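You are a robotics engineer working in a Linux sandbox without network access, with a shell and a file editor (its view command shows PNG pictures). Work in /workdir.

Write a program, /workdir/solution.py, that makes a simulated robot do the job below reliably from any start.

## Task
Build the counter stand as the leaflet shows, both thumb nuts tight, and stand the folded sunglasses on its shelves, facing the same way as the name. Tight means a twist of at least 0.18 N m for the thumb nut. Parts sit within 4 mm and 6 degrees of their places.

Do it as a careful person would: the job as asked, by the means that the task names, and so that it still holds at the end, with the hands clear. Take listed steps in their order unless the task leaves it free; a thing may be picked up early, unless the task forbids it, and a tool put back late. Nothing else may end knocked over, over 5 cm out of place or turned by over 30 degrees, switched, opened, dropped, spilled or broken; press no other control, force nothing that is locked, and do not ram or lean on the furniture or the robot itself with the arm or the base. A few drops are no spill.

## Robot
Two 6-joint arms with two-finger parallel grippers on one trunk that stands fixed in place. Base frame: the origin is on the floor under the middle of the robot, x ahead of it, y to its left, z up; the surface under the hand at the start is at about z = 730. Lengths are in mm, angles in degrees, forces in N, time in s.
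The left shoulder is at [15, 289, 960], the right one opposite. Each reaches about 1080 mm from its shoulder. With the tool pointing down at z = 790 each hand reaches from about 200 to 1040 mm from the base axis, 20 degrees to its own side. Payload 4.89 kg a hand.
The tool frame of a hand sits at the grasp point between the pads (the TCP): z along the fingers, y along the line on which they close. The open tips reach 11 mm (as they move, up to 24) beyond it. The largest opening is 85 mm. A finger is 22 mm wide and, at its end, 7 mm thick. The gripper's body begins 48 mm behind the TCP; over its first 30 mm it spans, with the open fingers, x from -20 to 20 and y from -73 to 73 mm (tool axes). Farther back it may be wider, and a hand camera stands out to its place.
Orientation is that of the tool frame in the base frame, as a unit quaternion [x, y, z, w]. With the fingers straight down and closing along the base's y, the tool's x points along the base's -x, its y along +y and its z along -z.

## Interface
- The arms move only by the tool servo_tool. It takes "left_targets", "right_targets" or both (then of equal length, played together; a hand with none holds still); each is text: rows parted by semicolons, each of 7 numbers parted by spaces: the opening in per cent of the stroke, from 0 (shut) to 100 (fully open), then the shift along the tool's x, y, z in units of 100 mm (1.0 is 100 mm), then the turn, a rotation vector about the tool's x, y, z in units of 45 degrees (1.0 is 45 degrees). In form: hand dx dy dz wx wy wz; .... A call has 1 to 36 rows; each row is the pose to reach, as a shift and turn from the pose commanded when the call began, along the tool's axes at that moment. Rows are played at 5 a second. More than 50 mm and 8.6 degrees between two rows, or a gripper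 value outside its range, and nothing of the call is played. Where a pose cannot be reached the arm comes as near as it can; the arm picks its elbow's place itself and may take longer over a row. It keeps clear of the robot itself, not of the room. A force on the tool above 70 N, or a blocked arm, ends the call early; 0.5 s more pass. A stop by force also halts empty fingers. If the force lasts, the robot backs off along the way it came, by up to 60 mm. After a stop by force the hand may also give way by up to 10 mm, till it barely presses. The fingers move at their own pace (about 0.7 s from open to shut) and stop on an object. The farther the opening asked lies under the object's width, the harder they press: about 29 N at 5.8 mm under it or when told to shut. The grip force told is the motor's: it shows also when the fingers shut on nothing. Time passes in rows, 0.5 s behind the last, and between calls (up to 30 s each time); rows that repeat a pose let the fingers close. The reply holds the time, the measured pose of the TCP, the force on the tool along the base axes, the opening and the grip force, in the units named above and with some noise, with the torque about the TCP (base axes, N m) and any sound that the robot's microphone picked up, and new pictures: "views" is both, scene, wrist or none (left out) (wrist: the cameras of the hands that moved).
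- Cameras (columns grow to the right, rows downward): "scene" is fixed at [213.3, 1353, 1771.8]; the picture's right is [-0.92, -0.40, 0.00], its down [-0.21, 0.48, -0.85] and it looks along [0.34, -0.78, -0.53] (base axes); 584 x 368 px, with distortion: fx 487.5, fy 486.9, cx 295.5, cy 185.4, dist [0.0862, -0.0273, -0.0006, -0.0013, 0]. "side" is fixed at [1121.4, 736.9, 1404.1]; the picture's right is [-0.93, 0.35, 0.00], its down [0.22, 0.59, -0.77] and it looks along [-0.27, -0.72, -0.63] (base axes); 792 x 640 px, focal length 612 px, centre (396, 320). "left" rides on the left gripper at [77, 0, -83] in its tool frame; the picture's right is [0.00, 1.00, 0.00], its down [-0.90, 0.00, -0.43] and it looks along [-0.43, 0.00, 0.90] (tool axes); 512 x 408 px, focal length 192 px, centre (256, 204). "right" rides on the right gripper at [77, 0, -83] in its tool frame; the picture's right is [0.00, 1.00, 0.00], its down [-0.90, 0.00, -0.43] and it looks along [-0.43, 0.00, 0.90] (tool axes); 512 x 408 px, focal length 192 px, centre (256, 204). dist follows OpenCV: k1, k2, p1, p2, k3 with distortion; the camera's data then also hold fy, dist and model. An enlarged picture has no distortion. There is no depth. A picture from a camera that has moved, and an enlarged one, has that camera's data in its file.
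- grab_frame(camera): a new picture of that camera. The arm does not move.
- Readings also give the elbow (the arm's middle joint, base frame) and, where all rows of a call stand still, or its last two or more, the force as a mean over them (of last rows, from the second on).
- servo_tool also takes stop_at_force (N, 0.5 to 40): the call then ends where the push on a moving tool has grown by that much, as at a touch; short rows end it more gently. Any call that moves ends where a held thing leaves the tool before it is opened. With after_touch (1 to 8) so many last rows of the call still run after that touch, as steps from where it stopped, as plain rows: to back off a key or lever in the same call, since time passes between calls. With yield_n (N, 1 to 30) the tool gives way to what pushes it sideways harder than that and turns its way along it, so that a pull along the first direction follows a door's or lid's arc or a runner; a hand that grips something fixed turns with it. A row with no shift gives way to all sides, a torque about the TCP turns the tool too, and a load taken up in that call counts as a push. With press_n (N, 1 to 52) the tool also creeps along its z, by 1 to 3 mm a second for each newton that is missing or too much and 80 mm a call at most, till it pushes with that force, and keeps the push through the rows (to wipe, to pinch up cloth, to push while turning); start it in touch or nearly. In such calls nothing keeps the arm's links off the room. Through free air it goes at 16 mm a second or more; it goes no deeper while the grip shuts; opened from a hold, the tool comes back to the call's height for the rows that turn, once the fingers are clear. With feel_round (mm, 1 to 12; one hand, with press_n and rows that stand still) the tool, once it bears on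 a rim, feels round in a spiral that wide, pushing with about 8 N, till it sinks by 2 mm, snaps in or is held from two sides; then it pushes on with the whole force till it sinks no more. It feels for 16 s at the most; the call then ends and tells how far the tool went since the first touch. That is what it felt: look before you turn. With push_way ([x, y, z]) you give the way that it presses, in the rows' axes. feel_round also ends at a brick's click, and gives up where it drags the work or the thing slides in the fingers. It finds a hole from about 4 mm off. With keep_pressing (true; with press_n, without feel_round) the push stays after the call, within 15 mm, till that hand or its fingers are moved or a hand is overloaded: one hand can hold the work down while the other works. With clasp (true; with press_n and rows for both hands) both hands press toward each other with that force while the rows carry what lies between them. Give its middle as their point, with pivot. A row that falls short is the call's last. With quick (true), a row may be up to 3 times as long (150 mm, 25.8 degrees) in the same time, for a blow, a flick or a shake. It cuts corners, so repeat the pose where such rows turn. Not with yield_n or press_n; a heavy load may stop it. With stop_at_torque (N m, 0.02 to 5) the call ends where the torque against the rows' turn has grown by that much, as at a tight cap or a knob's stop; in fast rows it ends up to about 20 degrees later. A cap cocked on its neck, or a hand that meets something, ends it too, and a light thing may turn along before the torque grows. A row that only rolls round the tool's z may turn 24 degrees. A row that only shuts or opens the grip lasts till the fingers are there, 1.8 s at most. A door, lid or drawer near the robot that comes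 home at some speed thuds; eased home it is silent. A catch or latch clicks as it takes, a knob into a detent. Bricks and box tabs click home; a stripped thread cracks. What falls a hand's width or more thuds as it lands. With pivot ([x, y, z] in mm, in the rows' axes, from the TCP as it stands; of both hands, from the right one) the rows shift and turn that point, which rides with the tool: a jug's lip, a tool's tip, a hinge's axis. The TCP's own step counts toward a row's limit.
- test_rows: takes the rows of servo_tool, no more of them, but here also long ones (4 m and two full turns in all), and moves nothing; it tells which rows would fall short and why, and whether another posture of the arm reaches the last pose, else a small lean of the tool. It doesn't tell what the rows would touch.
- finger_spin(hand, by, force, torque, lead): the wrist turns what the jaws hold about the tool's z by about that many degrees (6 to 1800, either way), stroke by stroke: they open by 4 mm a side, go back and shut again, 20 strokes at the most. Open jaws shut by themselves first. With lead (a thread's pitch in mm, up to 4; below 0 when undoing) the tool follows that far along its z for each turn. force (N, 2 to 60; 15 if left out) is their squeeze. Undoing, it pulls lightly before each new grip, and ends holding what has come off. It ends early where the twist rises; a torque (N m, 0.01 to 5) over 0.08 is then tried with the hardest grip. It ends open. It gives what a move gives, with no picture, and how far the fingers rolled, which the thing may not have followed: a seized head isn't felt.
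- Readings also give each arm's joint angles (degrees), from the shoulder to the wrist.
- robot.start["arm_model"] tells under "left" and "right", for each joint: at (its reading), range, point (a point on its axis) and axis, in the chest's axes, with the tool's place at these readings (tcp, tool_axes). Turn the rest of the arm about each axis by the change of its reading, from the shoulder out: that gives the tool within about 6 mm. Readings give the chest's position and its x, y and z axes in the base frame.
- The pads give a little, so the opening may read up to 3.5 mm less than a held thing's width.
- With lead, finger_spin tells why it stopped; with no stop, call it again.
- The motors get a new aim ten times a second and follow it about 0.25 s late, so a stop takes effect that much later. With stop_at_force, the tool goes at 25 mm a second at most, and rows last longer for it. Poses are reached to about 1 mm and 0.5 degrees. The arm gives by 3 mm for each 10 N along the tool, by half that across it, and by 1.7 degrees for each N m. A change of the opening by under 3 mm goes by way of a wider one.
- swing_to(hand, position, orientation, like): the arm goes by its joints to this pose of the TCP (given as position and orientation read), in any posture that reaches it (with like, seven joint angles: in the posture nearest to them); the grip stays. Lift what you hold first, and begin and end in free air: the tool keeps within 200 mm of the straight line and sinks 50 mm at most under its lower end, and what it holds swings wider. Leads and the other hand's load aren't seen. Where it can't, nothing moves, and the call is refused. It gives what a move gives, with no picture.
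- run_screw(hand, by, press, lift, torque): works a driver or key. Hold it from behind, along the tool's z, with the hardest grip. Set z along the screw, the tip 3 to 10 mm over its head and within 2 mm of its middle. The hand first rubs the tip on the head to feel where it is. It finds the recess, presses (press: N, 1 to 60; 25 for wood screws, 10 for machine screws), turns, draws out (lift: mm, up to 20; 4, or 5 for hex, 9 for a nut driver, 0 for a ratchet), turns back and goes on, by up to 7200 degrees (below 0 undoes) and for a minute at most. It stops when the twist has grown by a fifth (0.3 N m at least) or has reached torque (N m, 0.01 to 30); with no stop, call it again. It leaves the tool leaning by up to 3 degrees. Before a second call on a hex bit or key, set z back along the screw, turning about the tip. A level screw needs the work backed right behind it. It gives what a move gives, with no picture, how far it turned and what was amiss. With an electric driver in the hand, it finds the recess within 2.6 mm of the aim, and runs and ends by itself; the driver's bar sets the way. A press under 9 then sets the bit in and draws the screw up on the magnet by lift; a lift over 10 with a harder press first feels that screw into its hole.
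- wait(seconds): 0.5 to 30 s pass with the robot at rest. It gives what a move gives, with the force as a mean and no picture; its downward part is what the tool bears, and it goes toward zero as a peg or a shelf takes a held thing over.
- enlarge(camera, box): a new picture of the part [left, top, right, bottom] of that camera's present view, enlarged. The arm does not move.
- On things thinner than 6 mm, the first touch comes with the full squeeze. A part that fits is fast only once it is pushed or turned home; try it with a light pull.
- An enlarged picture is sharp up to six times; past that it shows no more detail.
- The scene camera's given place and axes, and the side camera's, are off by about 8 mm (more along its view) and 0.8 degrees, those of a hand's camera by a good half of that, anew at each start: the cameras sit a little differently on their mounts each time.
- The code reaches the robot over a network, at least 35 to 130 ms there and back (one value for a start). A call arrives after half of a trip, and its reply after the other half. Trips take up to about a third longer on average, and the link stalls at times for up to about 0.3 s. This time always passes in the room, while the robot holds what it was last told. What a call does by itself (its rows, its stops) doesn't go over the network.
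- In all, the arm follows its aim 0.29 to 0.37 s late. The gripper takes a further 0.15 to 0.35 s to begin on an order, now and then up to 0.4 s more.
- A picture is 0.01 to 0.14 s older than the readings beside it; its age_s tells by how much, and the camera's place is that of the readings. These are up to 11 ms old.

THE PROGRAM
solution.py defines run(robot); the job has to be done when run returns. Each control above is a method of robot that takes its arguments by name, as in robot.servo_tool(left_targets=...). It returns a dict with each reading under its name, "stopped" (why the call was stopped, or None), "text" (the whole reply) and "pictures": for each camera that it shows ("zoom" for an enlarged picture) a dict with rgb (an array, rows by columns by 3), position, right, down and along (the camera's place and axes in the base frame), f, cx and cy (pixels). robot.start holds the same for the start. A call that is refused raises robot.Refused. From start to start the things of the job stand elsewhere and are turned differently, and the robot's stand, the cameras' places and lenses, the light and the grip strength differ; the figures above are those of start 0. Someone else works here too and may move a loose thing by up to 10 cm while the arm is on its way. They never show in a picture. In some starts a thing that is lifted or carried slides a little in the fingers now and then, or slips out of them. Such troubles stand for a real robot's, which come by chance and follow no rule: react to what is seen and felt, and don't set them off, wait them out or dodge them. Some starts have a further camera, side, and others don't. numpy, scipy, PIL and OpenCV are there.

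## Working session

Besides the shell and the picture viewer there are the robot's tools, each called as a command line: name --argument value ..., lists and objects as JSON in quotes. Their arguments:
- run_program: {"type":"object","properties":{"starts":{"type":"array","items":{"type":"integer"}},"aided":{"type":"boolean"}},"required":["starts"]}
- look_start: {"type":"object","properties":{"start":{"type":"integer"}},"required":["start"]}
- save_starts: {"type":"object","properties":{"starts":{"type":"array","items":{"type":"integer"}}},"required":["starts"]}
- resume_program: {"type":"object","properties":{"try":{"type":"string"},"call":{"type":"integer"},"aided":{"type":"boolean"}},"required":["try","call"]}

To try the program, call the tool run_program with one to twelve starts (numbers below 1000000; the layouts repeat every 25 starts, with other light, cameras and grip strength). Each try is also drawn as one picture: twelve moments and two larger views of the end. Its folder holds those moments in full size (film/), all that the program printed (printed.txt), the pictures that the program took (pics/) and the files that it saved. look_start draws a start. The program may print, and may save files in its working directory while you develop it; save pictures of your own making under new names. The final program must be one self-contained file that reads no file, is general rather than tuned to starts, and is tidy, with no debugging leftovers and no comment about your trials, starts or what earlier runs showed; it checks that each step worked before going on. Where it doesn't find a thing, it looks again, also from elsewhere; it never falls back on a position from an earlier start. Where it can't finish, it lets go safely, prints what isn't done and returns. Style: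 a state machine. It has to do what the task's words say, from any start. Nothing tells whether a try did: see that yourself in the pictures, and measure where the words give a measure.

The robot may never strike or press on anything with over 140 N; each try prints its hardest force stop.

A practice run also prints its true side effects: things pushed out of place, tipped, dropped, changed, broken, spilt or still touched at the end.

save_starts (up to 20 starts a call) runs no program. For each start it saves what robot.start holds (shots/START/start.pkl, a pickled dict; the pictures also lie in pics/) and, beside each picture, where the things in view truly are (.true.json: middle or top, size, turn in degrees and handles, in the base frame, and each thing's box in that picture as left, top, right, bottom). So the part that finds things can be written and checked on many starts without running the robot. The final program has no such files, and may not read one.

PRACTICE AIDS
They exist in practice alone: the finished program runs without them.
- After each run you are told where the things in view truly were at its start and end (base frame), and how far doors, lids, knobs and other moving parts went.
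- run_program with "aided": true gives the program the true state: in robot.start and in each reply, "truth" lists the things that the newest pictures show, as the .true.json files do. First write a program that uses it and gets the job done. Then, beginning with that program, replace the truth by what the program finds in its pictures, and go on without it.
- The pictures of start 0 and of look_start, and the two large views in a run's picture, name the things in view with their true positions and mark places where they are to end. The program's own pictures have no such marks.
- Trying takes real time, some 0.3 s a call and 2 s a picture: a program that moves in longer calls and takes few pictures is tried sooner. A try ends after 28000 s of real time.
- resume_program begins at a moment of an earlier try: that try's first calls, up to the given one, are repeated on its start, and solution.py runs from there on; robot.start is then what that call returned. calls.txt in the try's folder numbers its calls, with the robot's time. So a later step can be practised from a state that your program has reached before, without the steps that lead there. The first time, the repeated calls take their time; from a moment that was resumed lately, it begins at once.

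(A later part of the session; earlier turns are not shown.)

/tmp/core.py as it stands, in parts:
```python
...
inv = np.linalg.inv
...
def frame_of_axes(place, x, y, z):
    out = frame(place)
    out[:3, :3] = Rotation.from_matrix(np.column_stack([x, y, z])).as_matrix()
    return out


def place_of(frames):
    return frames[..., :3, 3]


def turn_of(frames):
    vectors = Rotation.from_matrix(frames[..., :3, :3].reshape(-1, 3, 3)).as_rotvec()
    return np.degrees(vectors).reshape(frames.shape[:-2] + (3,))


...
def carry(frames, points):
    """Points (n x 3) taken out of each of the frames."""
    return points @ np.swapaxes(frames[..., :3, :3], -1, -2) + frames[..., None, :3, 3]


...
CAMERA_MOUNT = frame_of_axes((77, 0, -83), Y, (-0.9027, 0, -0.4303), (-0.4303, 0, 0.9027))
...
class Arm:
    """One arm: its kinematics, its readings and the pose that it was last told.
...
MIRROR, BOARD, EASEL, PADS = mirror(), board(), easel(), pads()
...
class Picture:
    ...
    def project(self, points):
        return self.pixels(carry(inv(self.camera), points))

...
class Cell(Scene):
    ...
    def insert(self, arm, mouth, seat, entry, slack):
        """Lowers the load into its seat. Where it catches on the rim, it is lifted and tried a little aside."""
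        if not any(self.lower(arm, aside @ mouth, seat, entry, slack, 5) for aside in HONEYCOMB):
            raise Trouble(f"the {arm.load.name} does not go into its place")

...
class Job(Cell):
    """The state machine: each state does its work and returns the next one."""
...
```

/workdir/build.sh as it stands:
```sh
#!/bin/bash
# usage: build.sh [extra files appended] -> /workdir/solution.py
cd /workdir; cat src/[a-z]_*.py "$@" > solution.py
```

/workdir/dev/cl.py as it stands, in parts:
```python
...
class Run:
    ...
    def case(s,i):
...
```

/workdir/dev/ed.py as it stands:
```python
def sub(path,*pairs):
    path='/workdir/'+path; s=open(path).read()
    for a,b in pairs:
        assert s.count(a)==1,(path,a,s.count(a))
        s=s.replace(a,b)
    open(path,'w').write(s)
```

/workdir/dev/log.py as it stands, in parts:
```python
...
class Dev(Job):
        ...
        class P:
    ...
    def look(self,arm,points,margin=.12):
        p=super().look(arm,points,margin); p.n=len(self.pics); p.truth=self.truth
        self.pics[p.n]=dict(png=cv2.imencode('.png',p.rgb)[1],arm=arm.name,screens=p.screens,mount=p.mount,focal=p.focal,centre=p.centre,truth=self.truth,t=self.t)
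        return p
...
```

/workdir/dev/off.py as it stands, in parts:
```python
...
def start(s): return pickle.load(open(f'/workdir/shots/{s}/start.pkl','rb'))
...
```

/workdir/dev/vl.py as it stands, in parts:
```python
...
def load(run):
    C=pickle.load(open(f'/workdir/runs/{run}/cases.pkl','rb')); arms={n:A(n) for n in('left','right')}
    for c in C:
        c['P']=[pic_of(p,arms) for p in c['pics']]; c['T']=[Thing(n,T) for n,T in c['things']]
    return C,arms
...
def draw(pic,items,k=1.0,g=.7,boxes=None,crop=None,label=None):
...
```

View /tmp/m.png

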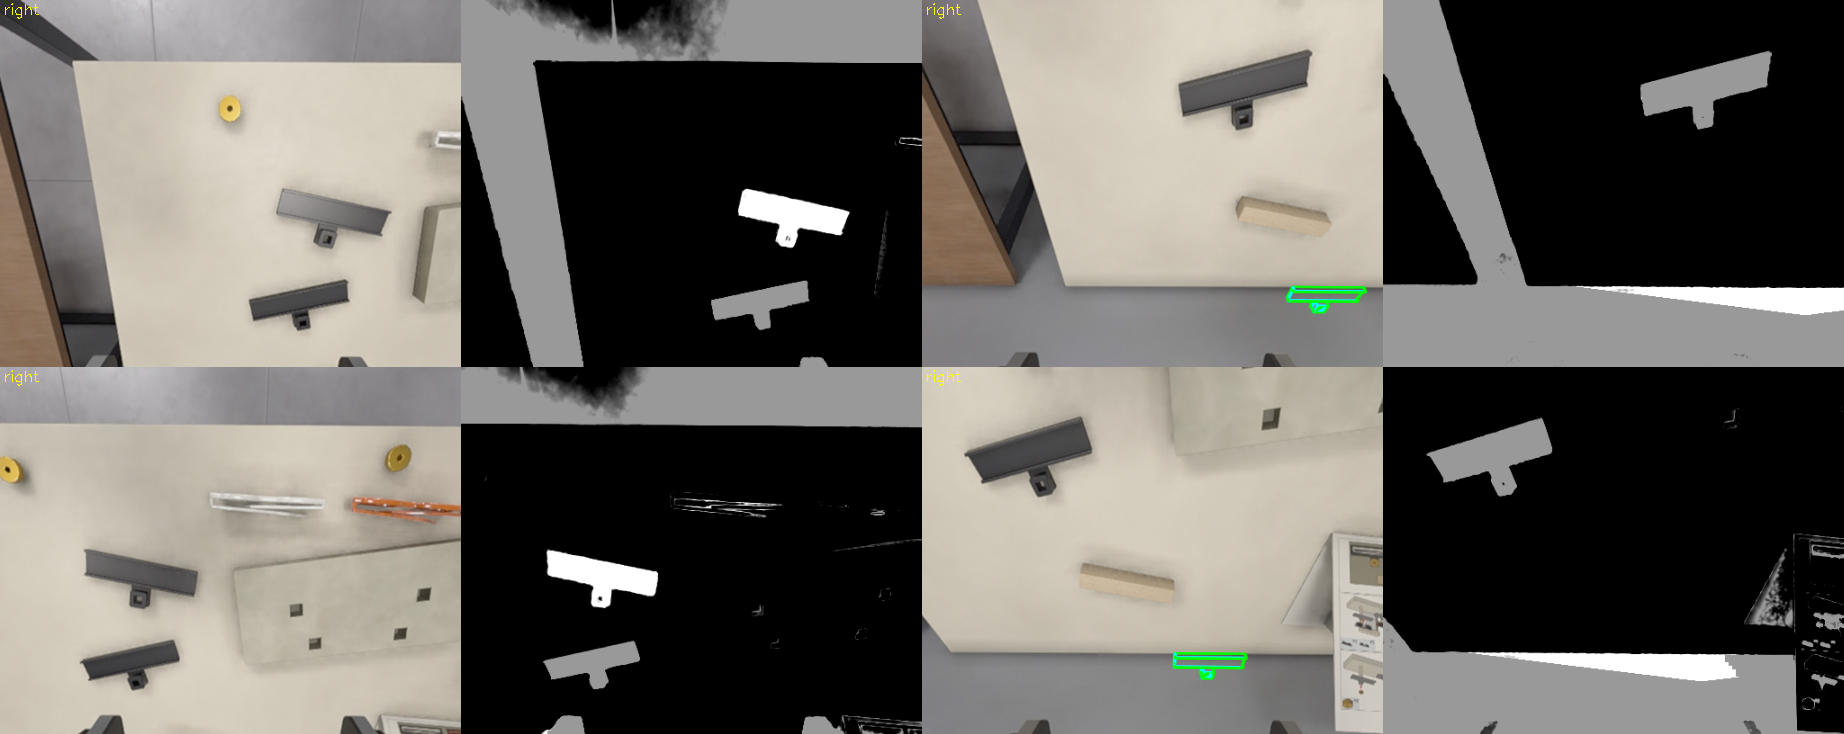

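```bash
cd /workdir; grep -v '^\.$' runs/016_start4/printed.txt | cut -c1-200 | grep -v '^ *$' | awk '/APPROACH shelf/{f=1} f' | grep -v 'stop_at_torque' | sed -n '1,125p'
```

```text
 250 APPROACH shelf
     #48 measure shelf q0.92 a0.86 s1.10 shift [1.6 0.1 0. ] [0.  0.  0.2] | true [-1.7 -0.6  0. ] yaw 0 tilt 0
 254 TAKE shelf
     #49 measure shelf q0.79 a0.83 s1.10 shift [ 0.4 -0.9  0. ] [0.  0.  0.1] | true [-2.1  0.3  0. ] yaw 0 tilt 0
     clasp w 24.2 24.3 F [-0.1  0.1  0.8]
     plan shelf right seat 0.1 spot (0, 0, 14) w 24 skew 0 lean 0 cpu 0
 266 MOUNT shelf
     #50 measure shelf q0.73 a0.64 s1.65 shift [ 0.9  0.3 -0.5] [-0.3  0.4 -0.4] | true [ 0.  -1.4  0.3] yaw -0 tilt 0
     #51 measure shelf q0.69 a0.63 s1.65 shift [ 0.8  0.2 -0. ] [ 0.2  2.6 -0.2] | true [-0.1 -0.9 -0.1] yaw 0 tilt 0
     #52 measure short post q0.98 a0.90 s0.67 shift [ 0.3 -0.   0.2] [ 0.1  0.7 -0.2] | true [-1.   0.   0.1] yaw -90 tilt 0
 289 RELEASE shelf
     #53 measure shelf q0.80 a0.80 s1.93 shift [-0.8 -1.2  1.2] [ 2. -0.  0.] | true [ 0.3 -1.1 -1.7] yaw -0 tilt 3
     plan shelf right seat 2.4 spot (0, 0, 14) w 24 skew 0 lean 45 cpu 0
 300 APPROACH shelf
     #54 measure shelf q0.93 a0.92 s0.93 shift [ 2.9 -1.4  0. ] [ 0.   0.  -0.2] | true [-2.9  0.3  0. ] yaw 1 tilt 0
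 305 TAKE shelf
     #55 measure shelf q0.77 a0.82 s0.83 shift [ 2.1 -1.3  0. ] [0.  0.  0.2] | true [-5.   1.6  0. ] yaw 0 tilt 0
     clasp w 23.8 24.6 F [0.4 0.9 2.4]
     plan shelf right seat 2.0 spot (0, 0, 14) w 24 skew 0 lean 45 cpu 0
 316 MOUNT shelf
     #56 measure shelf q0.74 a0.51 s1.33 shift [ 5.2  0.2 -3. ] [ 0.7 -0.8 -0.2] | true [ 0.2  0.2 -1. ] yaw 0 tilt 4
     #57 measure shelf q0.74 a0.51 s1.34 shift [ 5.1  0.2 -3.1] [ 0.7 -0.9 -0.2] | true [ 0.2  0.2 -1. ] yaw 0 tilt 4
     #58 measure long post q0.95 a0.85 s1.25 shift [ 0.3  0.1 -0.1] [-0.1  0.   0.1] | true [-0.5 -0.1 -0.3] yaw -90 tilt 0
       > the force on the tool changed by as much as was  at [-1.5 -0.6 32. ] 1 F [ 0.2 -0.5  1.5] tz -0.03 w 23.8 24.9 {'stop_at_force': 5}
       > - at [-1.5 -0.8 20.2] 1 F [ 1.  -0.6  2. ] tz -0.02 w 23.8 25.1 {'press_n': 8}
       > - at [-1.3 -1.2 19.9] 1 F [-0.2 -0.3  6.8] tz 0.01 w 23.8 24.1 {'press_n': 8}
       > the force on the tool changed by as much as was  at [-1.8  0.3 32.1] 0 F [-0.6  0.6  1.5] tz 0.0 w 23.8 24.7 {'stop_at_force': 5}
       > - at [-1.4  0.1 32. ] 0 F [-0.1  0.8  7.3] tz 0.03 w 23.8 24.8 {'press_n': 8}
       > the force on the tool changed by as much as was  at [-1.5 -3.3 20. ] -0 F [0.1 0.6 1.4] tz -0.01 w 23.8 25.5 {'stop_at_force': 5}
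       > - at [-2.  -3.2 19.9] 0 F [-0.2 -0.3  7.3] tz -0.01 w 23.8 24.7 {'press_n': 8}
       > the force on the tool changed by as much as was  at [-0.7  1.3 32.2] 0 F [ 0.4  1.  -0.5] tz -0.02 w 23.8 24.9 {'stop_at_force': 5}
       > - at [-0.6  1.  32. ] 0 F [ 0.2 -0.4  6.7] tz 0.03 w 23.8 25.3 {'press_n': 8}
       > the force on the tool changed by as much as was  at [-0.8 -2.5 20.3] 0 F [-0.1 -0.1 -0.1] tz 0.0 w 23.8 25.2 {'stop_at_force': 5}
       > - at [-0.5 -2.8 20.1] 0 F [-1.2  0.2  6.7] tz -0.03 w 23.8 25.0 {'press_n': 8}
       > the force on the tool changed by as much as was  at [-2.5 -1.1 20.3] 1 F [-1.1  0.1  0.3] tz 0.01 w 23.8 24.4 {'stop_at_force': 5}
       > - at [-3.1 -1.4 20.1] 1 F [ 0.3 -0.2  8.1] tz 0.03 w 23.8 25.1 {'press_n': 8}
       > the force on the tool changed by as much as was  at [ 0.5 -0.9 32.1] -0 F [-0.3 -0.7  1.4] tz 0.0 w 23.8 24.4 {'stop_at_force': 5}
       > - at [ 0.7 -1.  31.9] -0 F [-0.1  0.7  8.1] tz 0.03 w 23.8 24.8 {'press_n': 8}
       > the force on the tool changed by as much as was  at [-1.4  2.4 32.1] -0 F [-0.3 -0.1  0.8] tz 0.01 w 23.8 24.9 {'stop_at_force': 5}
       > - at [-0.9  1.8 31.8] -0 F [-0.2  0.2  8.4] tz 0.01 w 23.8 24.4 {'press_n': 8}
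       > the force on the tool changed by as much as was  at [-0.9 -2.8 19.9] 0 F [-0.6  0.2  0.6] tz 0.0 w 23.8 24.4 {'stop_at_force': 5}
       > - at [-1.6 -4.  19.9] 1 F [ 0.  -0.4  7.4] tz 0.0 w 23.8 24.9 {'press_n': 8}
       > the force on the tool changed by as much as was  at [-3.5  0.5 32.3] 0 F [-1.2 -1.  -0.2] tz -0.03 w 23.8 24.7 {'stop_at_force': 5}
       > - at [-3.1  0.9 32.1] 0 F [-0.2 -1.6  8.3] tz -0.02 w 23.8 24.4 {'press_n': 8}
       > the force on the tool changed by as much as was  at [-3.7 -2.4 32.1] 0 F [-0.5  0.3  0.7] tz 0.0 w 23.8 24.8 {'stop_at_force': 5}
       > - at [-3.4 -2.7 31.9] 0 F [ 0.7 -0.5  7.2] tz -0.01 w 23.8 25.1 {'press_n': 8}
       > the force on the tool changed by as much as was  at [ 1.3  0.8 32.1] 0 F [0.3 0.3 0.4] tz 0.0 w 23.8 24.6 {'stop_at_force': 5}
       > - at [ 1.4  0.7 31.9] 0 F [0.9 0.1 6.4] tz 0.01 w 23.8 24.4 {'press_n': 8}
       > the force on the tool changed by as much as was  at [ 1.1 -2.6 20.2] -0 F [ 0.5 -0.3 -0.2] tz -0.03 w 23.8 25.4 {'stop_at_force': 5}
       > - at [ 0.7 -2.8 20. ] -0 F [0.2 0.1 6.9] tz -0.01 w 23.8 24.9 {'press_n': 8}
       > the force on the tool changed by as much as was  at [-3.3  2.1 32.1] -0 F [-0.4  0.2  0.5] tz 0.01 w 23.8 24.5 {'stop_at_force': 5}
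       > - at [-3.1  1.8 32. ] -0 F [-0.2 -0.4  6.1] tz 0.0 w 23.8 24.7 {'press_n': 8}
       > the force on the tool changed by as much as was  at [-2.3 -3.5 20.1] 0 F [0.  0.3 1.3] tz 0.04 w 23.8 24.8 {'stop_at_force': 5}
       > - at [-2.7 -4.6 20. ] -0 F [-0.1  0.3  7.5] tz 0.0 w 23.8 24.8 {'press_n': 8}
       > the force on the tool changed by as much as was  at [-0.4  1.8 32.2] -0 F [-0.1 -0.8  1.8] tz 0.03 w 23.8 24.9 {'stop_at_force': 5}
       > - at [ 0.2  2.3 32. ] -0 F [-0.5  0.1  6.9] tz 0.01 w 23.8 25.1 {'press_n': 8}
       > the force on the tool changed by as much as was  at [-0.6 -2.1  7.5] 0 F [-0.1 -1.3 -0.6] tz -0.02 w 23.8 25.0 {'stop_at_force': 5}
 480 RELEASE shelf
     #59 measure shelf q0.82 a0.77 s2.00 shift [ 0.1 -2.9  5.8] [2.5 0.7 0.1] | true [-0.3 -0.3 -1.3] yaw -0 tilt 4
     plan shelf right seat 0.9 spot (0, -21, 8) w 66 skew 0 lean 15 cpu 0
 491 APPROACH shelf
     #60 measure shelf q0.93 a0.90 s1.06 shift [ 2.8 -0.7 -2.3] [ 1.8  0.  -0. ] | true [-3.1  0.2  1.8] yaw -0 tilt 4
 496 TAKE shelf
     #61 measure shelf q0.89 a0.82 s0.95 shift [0.  0.3 1.3] [-0.1  0.1  0.1] | true [-3.1 -0.   0.5] yaw -0 tilt 4
     clasp w 65.8 24.9 F [ 0.   0.1 -0.9]
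     plan shelf right seat 0.6 spot (0, -21, 8) w 66 skew 0 lean 15 cpu 0
 507 MOUNT shelf
     #62 measure shelf q0.77 a0.48 s1.52 shift [ 2.4  0.1 -3.1] [ 0.3  0.3 -0. ] | true [-0.2 -0.3 -0.6] yaw -0 tilt 0
     #63 measure shelf q0.76 a0.48 s1.52 shift [ 2.3  0.1 -3.1] [ 0.4  0.3 -0. ] | true [-0.2 -0.3 -0.6] yaw -0 tilt 0
     #64 measure long post q0.90 a0.69 s0.94 shift [ 0.3  0.4 -0. ] [-0.1  0.   0.5] | true [-0.5 -0.5 -0.4] yaw -91 tilt 0
 527 RELEASE shelf
     #65 measure shelf q0.74 a0.80 s1.95 shift [ 1.2 -3.1  0.1] [ 2.2  0.1 -0.2] | true [-1.3 -0.  -0.7] yaw 0 tilt 3
     plan nut right seat 0.5 spot (0, 0, 15) w 27.3 skew 0 lean 0 cpu 5
 537 APPROACH nut
     #66 measure nut q0.82 a0.80 s1.18 shift [0.4 0.7 0. ] [0.  0.  1.4] | true [-0.8 -0.9  0. ] yaw -97 tilt 0
 546 TAKE nut
     #67 measure nut q0.06 a-0.69 s1.12 shift [-0.1 -0.   0. ] [ 0.  0. -0.] | true [-21.7  60.2   0. ] yaw -89 tilt 0
take: the nut is no longer between the fingers
 555 RECOVER nut
     plan nut right seat 0.5 spot (0, 0, 15) w 27.3 skew 0 lean 0 cpu 5
 560 APPROACH nut
     #68 measure nut q0.98 a0.82 s1.17 shift [ 0.4 -1.6  0. ] [ 0.   0.  -0.8] | true [-0.2  0.1  0. ] yaw -67 tilt 0
 571 TAKE nut
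     #69 measure nut q0.97 a0.80 s1.12 shift [ 0.2 -0.5  0. ] [0.  0.  0.4] | true [-0.4  0.6  0. ] yaw -68 tilt 0
     clasp w 27.3 24.5 F [-0.3  0.3 -0.3]
     plan nut right seat 0.3 spot (0, 0, 15) w 27.3 skew 0 lean 0 cpu 0
 581 MOUNT nut
     #70 measure nut q0.85 a0.71 s1.16 shift [ 0.9  0.  -0.7] [-0.1  0.3 -0. ] | true [-1.3 -1.3  0.2] yaw 74 tilt 0
     #71 measure nut q0.82 a0.73 s1.10 shift [ 2.2 -0.  -2.4] [-0.1  1.4 -0. ] | true [-0.3 -0.1 -1.5] yaw 74 tilt 0
     #72 measure shelf q0.77 a0.78 s0.82 shift [ 0.2 -0.8  0.5] [ 1.5 -0.3 -0.5] | true [-0.5 -1.4 -1.1] yaw 0 tilt 3
     #73 measure stud q1.00 a0.28 s1.54 shift [ 0.2 -0.9 -0. ] [ 0.  0. -0.] 
       > the force on the tool changed by as much as was  at [-1.3 -3.2 14.3] -0 F [-0.1 -1.   1.6] tz 0.03 w 26.1 24.8 {'stop_at_force': 5}
       > - at [-1.3 -2.8  9.1] -0 F [0.9 0.2 9.4] tz 0.02 w 26.1 24.9 {'press_n': 8}
 606 TIGHTEN nut
 720 RELEASE nut
     #74 measure nut q0.94 a0.66 s2.14 shift [ 0.3 -1.6  0.4] [0.2 0.6 0.2] | true [-0.3 -0.5 -0.6] yaw 52 tilt 1
     plan nut right seat 1.5 spot (0, 0, 15) w 27.3 skew 0 lean 30 cpu 1
 731 APPROACH nut
     #75 measure nut q0.00 a-0.66 s1.04 shift [ 0. -0.  0.] [0. 0. 0.] | true [-21.8  60.1   0. ] yaw -89 tilt 0
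     #76 find nut q0.93 a0.83 s1.02 at [ 643.  -265.1  730. ] up [0. 0. 1.] | true [-1.  -0.9  0. ] yaw -25 tilt 0
     plan nut right seat 1.5 spot (0, 0, 15) w 27.3 skew 0 lean 30 cpu 0
 736 APPROACH nut
     #77 measure nut q0.95 a0.91 s1.05 shift [ 0.3 -1.3  0. ] [ 0.   0.  -3.1] | true [-1.3  0.4  0. ] yaw -86 tilt 0
 742 TAKE nut
     #78 measure nut q0.98 a0.88 s0.95 shift [ 0.9 -0.5  0. ] [ 0.   0.  -0.6] | true [-2.2  0.9  0. ] yaw -89 tilt 0
     clasp w 26.2 25.2 F [ 0.  -0.8  0.4]
take: the nut slipped out of the hand
 754 RECOVER nut
 759 SEARCH nut
     #79 measure foot q0.83 a0.58 s0.87 shift [ 0.  -0.4 -0. ] [ 0.   0.  -0.1] | true [-0.5  0.3 -0.3] yaw 0 tilt 0
     #80 measure block q0.82 a0.68 s0.22 shift [-0.2 -0.9  0. ] [ 0.   0.  -0.1] 
     #81 measure nut q0.97 a0.87 s2.35 shift [-3.9  0.6  0. ] [0.  0.  0.8] | true [-0.4 -0.2  0. ] yaw -95 tilt 0
     #82 find nut q0.96 a0.88 s2.38 at [ 639.3 -265.8  730. ] up [0. 0. 1.] | true [-0.3 -0.2  0. ] yaw -62 tilt 0
     #83 measure nut q0.94 a0.90 s4.69 shift [0.4 0.1 0. ] [0.  0.  3.1] | true [-0.7 -0.3  0. ] yaw -65 tilt 0
     #84 find nut q0.95 a0.89 s4.64 at [ 639.7 -265.6  730. ] up [0. 0. 1.] | true [-0.7 -0.4  0. ] yaw -106 tilt 0
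     plan nut right seat 1.5 spot (0, 0, 15) w 27.3 skew 0 lean 30 cpu 1
 810 APPROACH nut
     #85 measure nut q0.97 a0.92 s1.04 shift [0.7 1.  0. ] [ 0.   0.  -3.9] | true [-1.4 -1.4  0. ] yaw -61 tilt 0
 837 TAKE nut
     #86 measure nut q0.97 a0.92 s0.93 shift [1.2 1.  0. ] [ 0.   0.  -0.8] | true [-2.6 -2.3  0. ] yaw -64 tilt 0
     clasp w 27.5 24.8 F [ 0.3 -0.6  0.3]
     plan nut right seat 1.2 spot (0, 0, 15) w 27.3 skew 0 lean 30 cpu 0
 849 MOUNT nut
     #87 measure nut q0.85 a0.67 s1.38 shift [ 2.6  0.2 -2. ] [-0.3  1.1  0.2] | true [-0.2  0.3 -0.9] yaw -68 tilt 0
     #88 measure nut q0.85 a0.67 s1.38 shift [ 2.6  0.2 -2. ] [-0.3  1.1  0.2] | true [-0.2  0.4 -0.9] yaw -68 tilt 0
```

```bash
cd /workdir/dev; grep -m2 -A0 'cam \[' ../runs/016_start4/printed.txt; cat bench.py; python cl.py 016_start4 '[56,62]' 1.6 2
```

```text
     cam [[-0.72, 1.98, -3.99, 0.91, 0.08, 0.17, 0.08, 0.64, -0.81], [-2.09, -0.7, -11.05, -0.05, 0.13, 0.14, -0.04, -0.63, 0.92]] foot [array([ 882.3, -176.8,  728.5])] 15
--
     cam [[-0.67, 1.75, -3.99, 0.77, 0.03, 0.13, -0.31, 0.49, -0.34], [-1.9, 0.65, -14.01, 0.0, 0.05, 0.15, 0.31, -0.49, 0.32]] foot [array([ 882.5, -177. ,  730.3])] 15
from cl import *
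import multiprocessing as mp
def one(run):
    R=Run(run); out=[]
    for i,c in enumerate(R.C):
        if c['kind']!='measure' or c['state'] in('survey','align_cameras') or c['shape']=='stud': continue
        if not eval(FILT): continue
        S,g,P,wo=R.case(i); f=S.measure(g,P,*wo); o=c['fit']
        e,e0=vs(c['shape'],f.pose,P),vs(c['shape'],o['pose'],P)
        if e is None: continue
        out.append((run[-7:],i,c['state'],c['shape'],length(e[:3]),length(e0[:3]),f.quality,f.agreement,f.sight,o['quality'],o['agreement'],e,np.degrees(np.arccos(min(1,f.pose[2,2]))),g.doubt[0]))
    return out
FILT=sys.argv[2] if len(sys.argv)>2 else 'True'
if __name__=='__main__':
    import glob
    runs=sorted(os.path.basename(os.path.dirname(p)) for pat in sys.argv[1].split(',') for p in glob.glob('/workdir/runs/'+pat+'/cases.pkl'))
    O=sum(mp.Pool(2).map(one,runs,1),[])
    thr=float(sys.argv[3]) if len(sys.argv)>3 else 2
    for o in O:
        if o[4]>thr or o[7]<.2: print('%s #%d %-9s %-14s err %.1f (was %.1f) q%.2f a%.2f s%.2f (was q%.2f a%.2f) %s tilt %.0f doubt %.0f'%o)
    print(len(O),'median',np.median([o[4] for o in O]),np.median([o[5] for o in O]),'>2:',sum(o[4]>2 for o in O),sum(o[5]>2 for o in O))
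import 2.4
```

View /tmp/m.png

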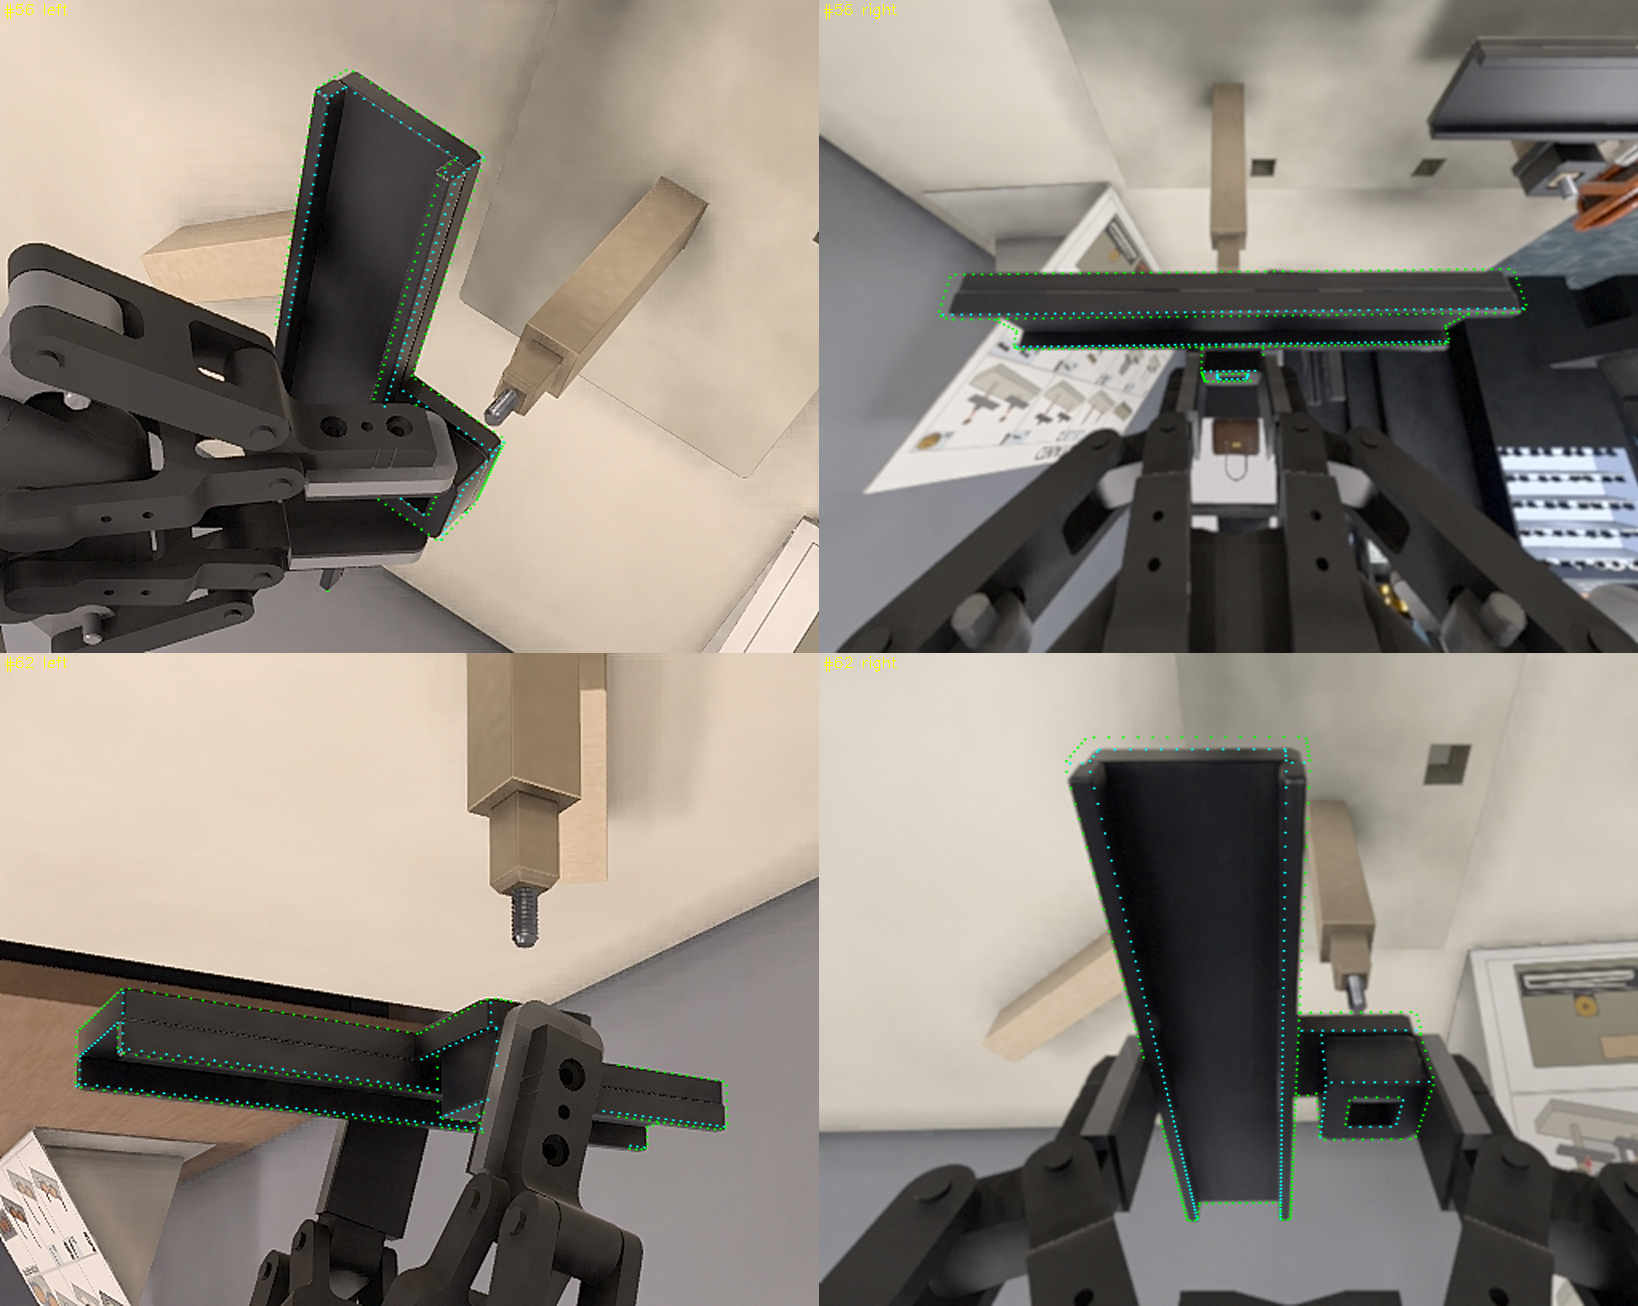

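```bash
cd /workdir/dev; cat cal4.py; cat > /tmp/q.py <<'E'
import sys; sys.path.insert(0,'/workdir/dev')
from cl import *
import glob
for p in sorted(glob.glob('/workdir/runs/01[456]*/cases.pkl')):
    run=p.split('/')[-2]; C,raw=pickle.load(open(p,'rb'))
    s=run
    for c in C[:2]:
        if c['shape']!='pads': continue
        d=inv(c['guess'][0])@c['fit']['pose']; d=inv(CAMERA_MOUNT)@inv(d)@CAMERA_MOUNT
        s+=' | q%.2f a%.2f %s'%(c['fit']['quality'],c['fit']['agreement'],np.r_[place_of(d),turn_of(d)].round(1))
    print(s); print('     ',[e[0].round(1).tolist() for e in C[-1]['cams'].values()])
E
python /tmp/q.py
```

```text
from cl import *
import multiprocessing as mp
def one(run):
    R=Run(run); i=[i for i,c in enumerate(R.C) if c['kind']=='calibrate' and c['state']=='align_cameras'][0]; S,g,P,wo=R.case(i)
    for a in R.arms.values(): a.errors=np.zeros(9)
    for n in(0,1): S.find_pads(R.pic(n))
    S.calibrate(P[:16]); ok=S.calibrate(P)
    print(run,ok,*[a.errors.round(2) for a in R.arms.values()],vs('foot',S.foot.pose,P)[:4],flush=True)
    return run,{n:a.errors for n,a in R.arms.items()}
if __name__=='__main__':
    NEWCAMS.update(mp.Pool(2).map(one,['015_start%d'%s for s in(8,4,11,1,15,9,5,16)],1)); pickle.dump(NEWCAMS,open('newcams.pkl','wb'))
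import 2.1
014_start10 | q1.00 a0.50 [ 2.4  3.6  2.6  0.1  0.1 -0.1] | q1.00 a0.49 [3.9 1.3 5.9 0.3 0.1 0.4]
      [[2.2, 3.3, 2.7, -0.1, 0.2, -0.1], [4.1, 1.1, 6.2, 0.3, 0.2, 0.8]]
014_start12 | q0.99 a0.50 [ 0.7 -2.6 -1.4  0.1 -0.1 -0.5] | q0.99 a0.50 [ -2.4   4.  -10.6   0.3  -0.1  -0.2]
      [[0.4, -2.8, -1.4, 0.0, 0.0, -0.6], [-1.8, 5.4, -13.4, 0.4, -0.4, -0.2]]
014_start13 | q0.99 a0.48 [-1.9  6.1  3.3  0.1  0.   0.3] | q1.00 a0.51 [  0.1   1.1 -11.    0.2   0.    0. ]
      [[-1.4, 5.9, 3.4, -0.1, -0.2, 0.4], [0.1, 0.6, -10.9, -0.1, 0.1, 0.1]]
014_start7 | q1.00 a0.49 [ 0.2  0.7  1.6  0.2  0.1 -0.1] | q0.99 a0.51 [ 2.2  3.2 -2.1  0.2 -0.1 -0.4]
      [[0.1, 0.6, 1.6, 0.1, 0.1, -0.1], [2.3, 2.8, -2.1, -0.0, -0.1, -0.3]]
015_start1 | q1.00 a0.51 [ -0.7  -6.9 -10.8   0.1   0.   -0. ] | q1.00 a0.51 [-3.3  1.2 -7.  -0.1  0.  -0.3]
      [[-0.5, -6.5, -11.1, 0.3, -0.0, -0.0], [-3.6, 0.3, -6.5, -0.5, 0.2, -0.3]]
015_start11 | q1.00 a0.49 [ 1.1 -0.6  0.2  0.2  0.2  0.3] | q1.00 a0.51 [-2.3 -4.9  1.   0.   0.1  0.3]
      [[0.4, -0.8, 0.4, 0.2, 0.5, 0.2], [-2.3, -4.6, 0.7, 0.1, 0.0, 0.3]]
015_start15 | q1.00 a0.51 [ 3.9  1.2 -7.5  0.1  0.2  0. ] | q0.96 a0.47 [-0.2 -2.7  8.7 -0.  -0.1  0.2]
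      [[3.1, 1.0, -7.5, 0.0, 0.5, -0.1], [-0.2, -2.6, 8.3, -0.1, -0.3, -0.1]]
015_start16 | q0.98 a0.49 [ 0.5 -2.1  9.  -0.   0.1  0.4] | q1.00 a0.50 [-2.9  0.2 -3.4 -0.1 -0.1 -0. ]
      [[1.2, -2.3, 9.1, -0.1, -0.2, 0.7], [-2.6, -0.7, -3.1, -0.6, -0.2, 0.1]]
015_start17 | q1.00 a0.48 [-2.1 -0.2 -0.9  0.3 -0.   0.2] | q1.00 a0.49 [-5.3  1.1  0.9  0.2 -0.1  0.1]
      [[-1.8, -0.3, -0.7, 0.3, -0.1, 0.2], [-4.6, 0.9, 0.9, 0.0, -0.5, 0.2]]
015_start24 | q1.00 a0.50 [ 3.2 -3.6 -7.   0.2  0.1  0.1] | q0.99 a0.50 [-0.1  5.8 -6.5  0.2 -0.  -0.1]
      [[2.6, -3.5, -7.1, 0.3, 0.3, -0.0], [-0.3, 5.3, -6.4, -0.1, 0.1, -0.2]]
015_start4 | q1.00 a0.50 [-0.8  1.1 -3.7  0.4  0.   0. ] | q1.00 a0.49 [ -1.8  -0.5 -11.    0.1   0.    0.2]
      [[-0.7, 1.8, -4.1, 0.7, 0.0, 0.1], [-1.7, 1.0, -14.8, -0.1, -0.1, 0.2]]
015_start5 | q1.00 a0.49 [-2.1 -1.4  4.5 -0.1  0.2  0.3] | q0.99 a0.49 [-2.6  4.2 -2.1 -0.1  0.1 -0.3]
      [[-2.6, -2.2, 4.9, -0.6, 0.5, 0.2], [-3.4, 3.5, -2.0, -0.5, 0.4, -0.5]]
015_start8 | q1.00 a0.50 [-1.3  3.8  3.   0.1  0.   0.2] | q0.99 a0.50 [ 0.8 -5.5  7.1 -0.1  0.  -0. ]
      [[-1.2, 3.4, 3.1, -0.1, -0.0, 0.2], [0.6, -5.8, 7.2, -0.3, 0.2, 0.0]]
015_start9 | q0.99 a0.48 [ 1.9 -4.6  4.3  0.1  0.2  0.1] | q1.00 a0.50 [ 6.   0.7 -0.3  0.3 -0.   0.2]
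      [[1.4, -4.8, 4.5, 0.1, 0.4, -0.0], [6.6, 0.9, -0.4, 0.4, -0.3, 0.3]]
016_start11 | q1.00 a0.49 [ 1.1 -0.6  0.2  0.2  0.2  0.3] | q0.99 a0.50 [-2.3 -4.8  1.2  0.   0.1  0.4]
      [[0.6, -0.7, 0.1, 0.2, 0.4, 0.2, 0.5, 0.4, -0.5], [-2.1, -4.7, 1.1, 0.2, 0.0, 0.4, -0.5, -0.4, 0.5]]
016_start14 | q1.00 a0.49 [ 0.3  3.   4.7  0.2  0.1 -0. ] | q1.00 a0.50 [ 2.6 -1.2  0.9  0.1  0.2  0.2]
      [[-0.0, 3.0, 4.7, 0.2, 0.2, -0.0, 0.2, -0.4, -0.2], [2.2, -1.4, 0.9, 0.1, 0.3, 0.2, -0.2, 0.4, 0.2]]
016_start24 | q1.00 a0.50 [ 3.2 -3.6 -7.   0.2  0.1  0.1] | q0.99 a0.50 [-0.1  5.8 -6.5  0.2 -0.  -0.1]
      [[2.6, -3.5, -7.1, 0.3, 0.3, -0.1, -0.2, 0.5, -0.2], [-0.3, 5.3, -6.4, -0.1, 0.1, -0.2, 0.2, -0.5, 0.2]]
016_start4 | q1.00 a0.50 [-0.8  1.1 -3.7  0.4  0.   0. ] | q1.00 a0.49 [ -1.8  -0.5 -11.    0.1   0.    0.2]
      [[-0.7, 1.8, -4.0, 0.8, 0.0, 0.1, -0.3, 0.5, -0.3], [-1.9, 0.6, -14.0, 0.0, 0.0, 0.2, 0.3, -0.5, 0.3]]
```

```bash
cd /workdir/dev; cat > /tmp/q.py <<'E'
import sys; sys.path.insert(0,'/workdir/dev')
from cl import *
ims=[]
for run,i in (('016_start4',1),('014_start12',1),('014_start13',1),('016_start4',0)):
    R=Run(run); S,g,P,wo=R.case(i); c=R.C[i]; p=P[0]
    for a in R.arms.values(): a.errors=np.zeros(9)
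    print(run,p.focal,p.centre)
    im=draw(p,[(PADS,c['fit']['pose'])],3.2,label=run)
    u=p.project(carry(c['fit']['pose'],PADS.corners))*3.2
    y0,y1=int(u[:,1].min()-60),int(u[:,1].max()+60)
    ims.append(im[y0:y0+330])
cv2.imwrite('/tmp/m.png',np.vstack(ims))
E
python /tmp/q.py
```

```text
import 2.2
016_start4 334.1 [255.5  69.4]
014_start12 334.1 [255.5  69.4]
014_start13 334.1 [255.5  69.4]
016_start4 334.1 [255.5  69.4]
```

View /tmp/m.png

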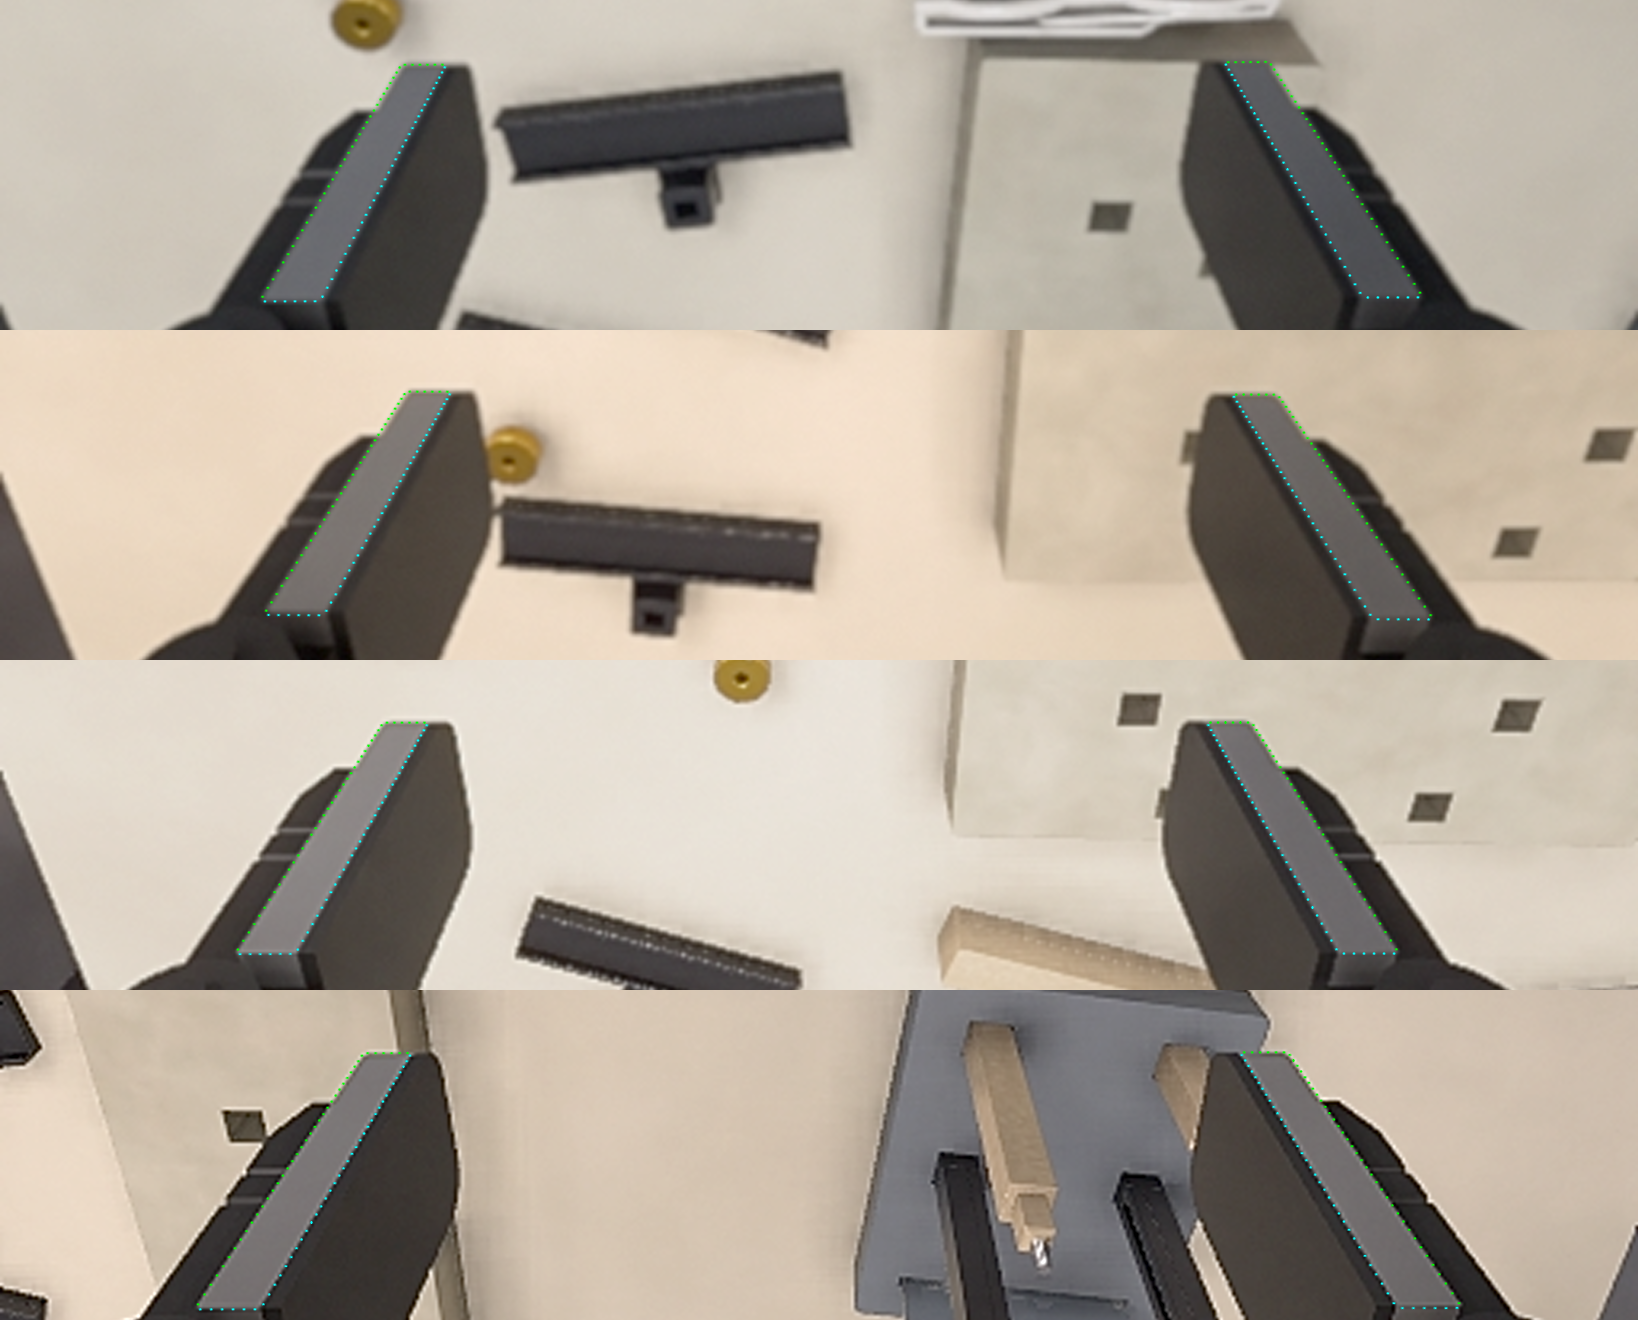

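```bash
cd /workdir/dev; ls ../shots | tr '\n' ' '; cat > /tmp/q.py <<'E'
import sys; sys.path.insert(0,'/workdir/dev')
from cl import *
for n in sorted(map(int,os.listdir('/workdir/shots'))):
    st=pickle.load(open(f'/workdir/shots/{n}/start.pkl','rb')); s='%3d'%n
    for h in('left','right'):
        a=Arm(h,st); d=st['pictures'][h]; m=frame_of_axes(d['position'],d['right'],d['down'],d['along'])
        e=inv(a.reading@CAMERA_MOUNT)@m; s+=' | %s %s f %.1f'%(place_of(e).round(1),turn_of(e).round(2),d['f'])
    print(s)
E
python /tmp/q.py
```

```text
0 1 10 11 12 13 14 15 16 17 18 19 2 20 21 22 23 24 3 4 5 6 7 8 9 import 2.7
  0 | [ 0.2  0.3 -0.3] [-0.01  0.02 -0.06] f 191.8 | [-0.8 -0.2  0. ] [ 0.    0.04 -0.04] f 191.8
  1 | [0.3 0.4 0.8] [-0.06  0.04 -0.02] f 191.8 | [-0.5 -0.8  0.1] [-0.06  0.05  0.01] f 191.8
  2 | [ 0.2  0.5 -0.1] [-0.06 -0.03 -0.  ] f 191.8 | [ 0.6 -0.5  0.1] [-0.01 -0.07 -0.02] f 191.8
  3 | [ 0.5  0.3 -0.5] [-0.09 -0.03 -0.04] f 191.8 | [-0.5 -0.4  0.1] [-0.06 -0.03 -0.01] f 191.8
  4 | [-0.4  0.3 -0.5] [-0.06 -0.04  0.04] f 191.8 | [1.2 0.  4.1] [-0.08 -0.04  0.02] f 191.8
  5 | [-0.5  0.2 -0.6] [-0.05  0.07 -0.01] f 191.8 | [0.  0.9 0.7] [-0.02  0.09  0.03] f 191.8
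  6 | [ 0.2  0.2 -0.4] [ 0.    0.05 -0.02] f 191.8 | [-0.7 -1.  -0.2] [ 0.03  0.03 -0.01] f 191.8
  7 | [ 0.1  0.6 -0.3] [-0.02  0.07 -0.11] f 191.8 | [-0.3 -0.7  0. ] [-0.    0.08 -0.1 ] f 191.8
  8 | [ 0.5 -0.1 -0.4] [ 0.07  0.05 -0.06] f 191.8 | [-1.2 -0.2  0.4] [ 0.06  0.05 -0.04] f 191.8
  9 | [-0.3  0.3 -0.8] [ 0.03 -0.05 -0.08] f 191.8 | [0.1 0.8 0.5] [ 0.01 -0.03 -0.11] f 191.8
 10 | [ 0.5  0.5 -0.4] [ 0.01 -0.04 -0.06] f 191.8 | [-0.7 -0.7  0. ] [-0.01 -0.04 -0.05] f 191.8
 11 | [-0.4  0.3 -0.4] [-0.06 -0.04  0.03] f 191.8 | [0.3 0.6 0.7] [-0.08 -0.03  0.03] f 191.8
 12 | [-0.3  0.2 -0.4] [-0.05  0.03  0.05] f 191.8 | [0.4 0.7 3.3] [-0.06  0.06  0.06] f 191.8
 13 | [ 0.5  0.6 -0.1] [ 0.    0.06 -0.06] f 191.8 | [-0.1 -1.  -0.2] [ 0.01  0.03 -0.05] f 191.8
 14 | [ 0.2 -0.1 -0.4] [ 0.09 -0.14 -0.  ] f 191.8 | [-1.   0.1  0.4] [ 0.09 -0.11  0.01] f 191.8
 15 | [ 0.   0.1 -0.6] [ 0.08 -0.11 -0.07] f 191.8 | [0.4 0.5 0.3] [ 0.07 -0.11 -0.06] f 191.8
 16 | [ 0.2 -0.2 -0.7] [-0.03 -0.   -0.11] f 191.8 | [-0.9 -0.2  0.1] [-0.01 -0.01 -0.09] f 191.8
 17 | [ 0.   0.  -0.5] [-0.07 -0.03 -0.02] f 191.8 | [-0.4  0.9  0.5] [0.01 0.05 0.  ] f 191.8
 18 | [ 0.4  0.2 -0.5] [-0.07 -0.02  0.09] f 191.8 | [-0.8 -0.3  0.1] [-0.05 -0.04  0.05] f 191.8
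 19 | [ 0.1 -0.1 -0.7] [ 0.03  0.   -0.02] f 191.8 | [-0.5  0.5  0.7] [0.01 0.03 0.01] f 191.8
 20 | [-0.3  0.  -0.3] [-0.03 -0.02 -0.03] f 191.8 | [0.5 0.6 0.5] [-0.02  0.01 -0.03] f 191.8
 21 | [ 0.4  0.2 -0.5] [ 0.04  0.07 -0.05] f 191.8 | [-0.7  0.4  0.5] [ 0.03  0.05 -0.04] f 191.8
 22 | [-0.2  0.7 -0.1] [0.01 0.04 0.07] f 191.8 | [ 0.9 -0.4  0.2] [0.01 0.02 0.07] f 191.8
 23 | [-0.4  0.2 -0.6] [-0.02  0.02  0.05] f 191.8 | [0.2 0.7 0.6] [-0.03  0.06  0.04] f 191.8
 24 | [-0.3  0.3 -0.1] [-0.03  0.05 -0.02] f 191.8 | [0.8 0.1 0.3] [-0.01  0.04 -0.01] f 191.8
```

```bash
cd /workdir; ls runs/016_start4 runs/016_start4/pics | head -30; sed -n '1,12p' runs/016_start4/calls.txt | cut -c1-300; cat runs/016_start4/pics/$(ls runs/016_start4/pics | grep json | grep -v true | sed -n 8p)
```

```text
runs/016_start4:
calls.txt
cases.pkl
film
film.png
pics
printed.txt
solution.py

runs/016_start4/pics:
000_left.json
000_left.png
000_right.json
000_right.png
000_scene.json
000_scene.png
000_side.json
000_side.png
001_zoom.json
001_zoom.png
002_zoom.json
002_zoom.png
005_zoom.json
005_zoom.png
009_zoom.json
009_zoom.png
012_zoom.json
012_zoom.png
016_zoom.json
016_zoom.png
1 0.1 s enlarge
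2 0.4 s enlarge
3 3.2 s servo_tool
4 4.3 s wait
5 4.3 s enlarge
6 6.2 s servo_tool
7 7.3 s wait
8 7.3 s enlarge
9 9.8 s servo_tool
10 10.8 s wait
11 10.9 s enlarge
12 12.7 s servo_tool
{"position": [759.9, 329.6, 1201.3], "right": [0.0001, 1.0, 0.0002], "down": [0.6018, -0.0002, 0.7986], "along": [0.7986, 0.0, -0.6018], "f": 358.5, "cx": 254.1, "cy": 347.9, "age_s": 0.027}
```

```bash
cd /workdir; python - <<'E'
import sys; sys.path.insert(0,'dev')
from ed import sub
sub('dev/log.py',("truth=self.truth,t=self.t)","truth=self.truth,t=self.t,reading=arm.reading,joints=arm.joints)"))
E
cat > dev/short.py <<'E'

Job.choose=lambda self: None
E
./build.sh dev/log.py dev/short.py
```

```text
(no output)
```

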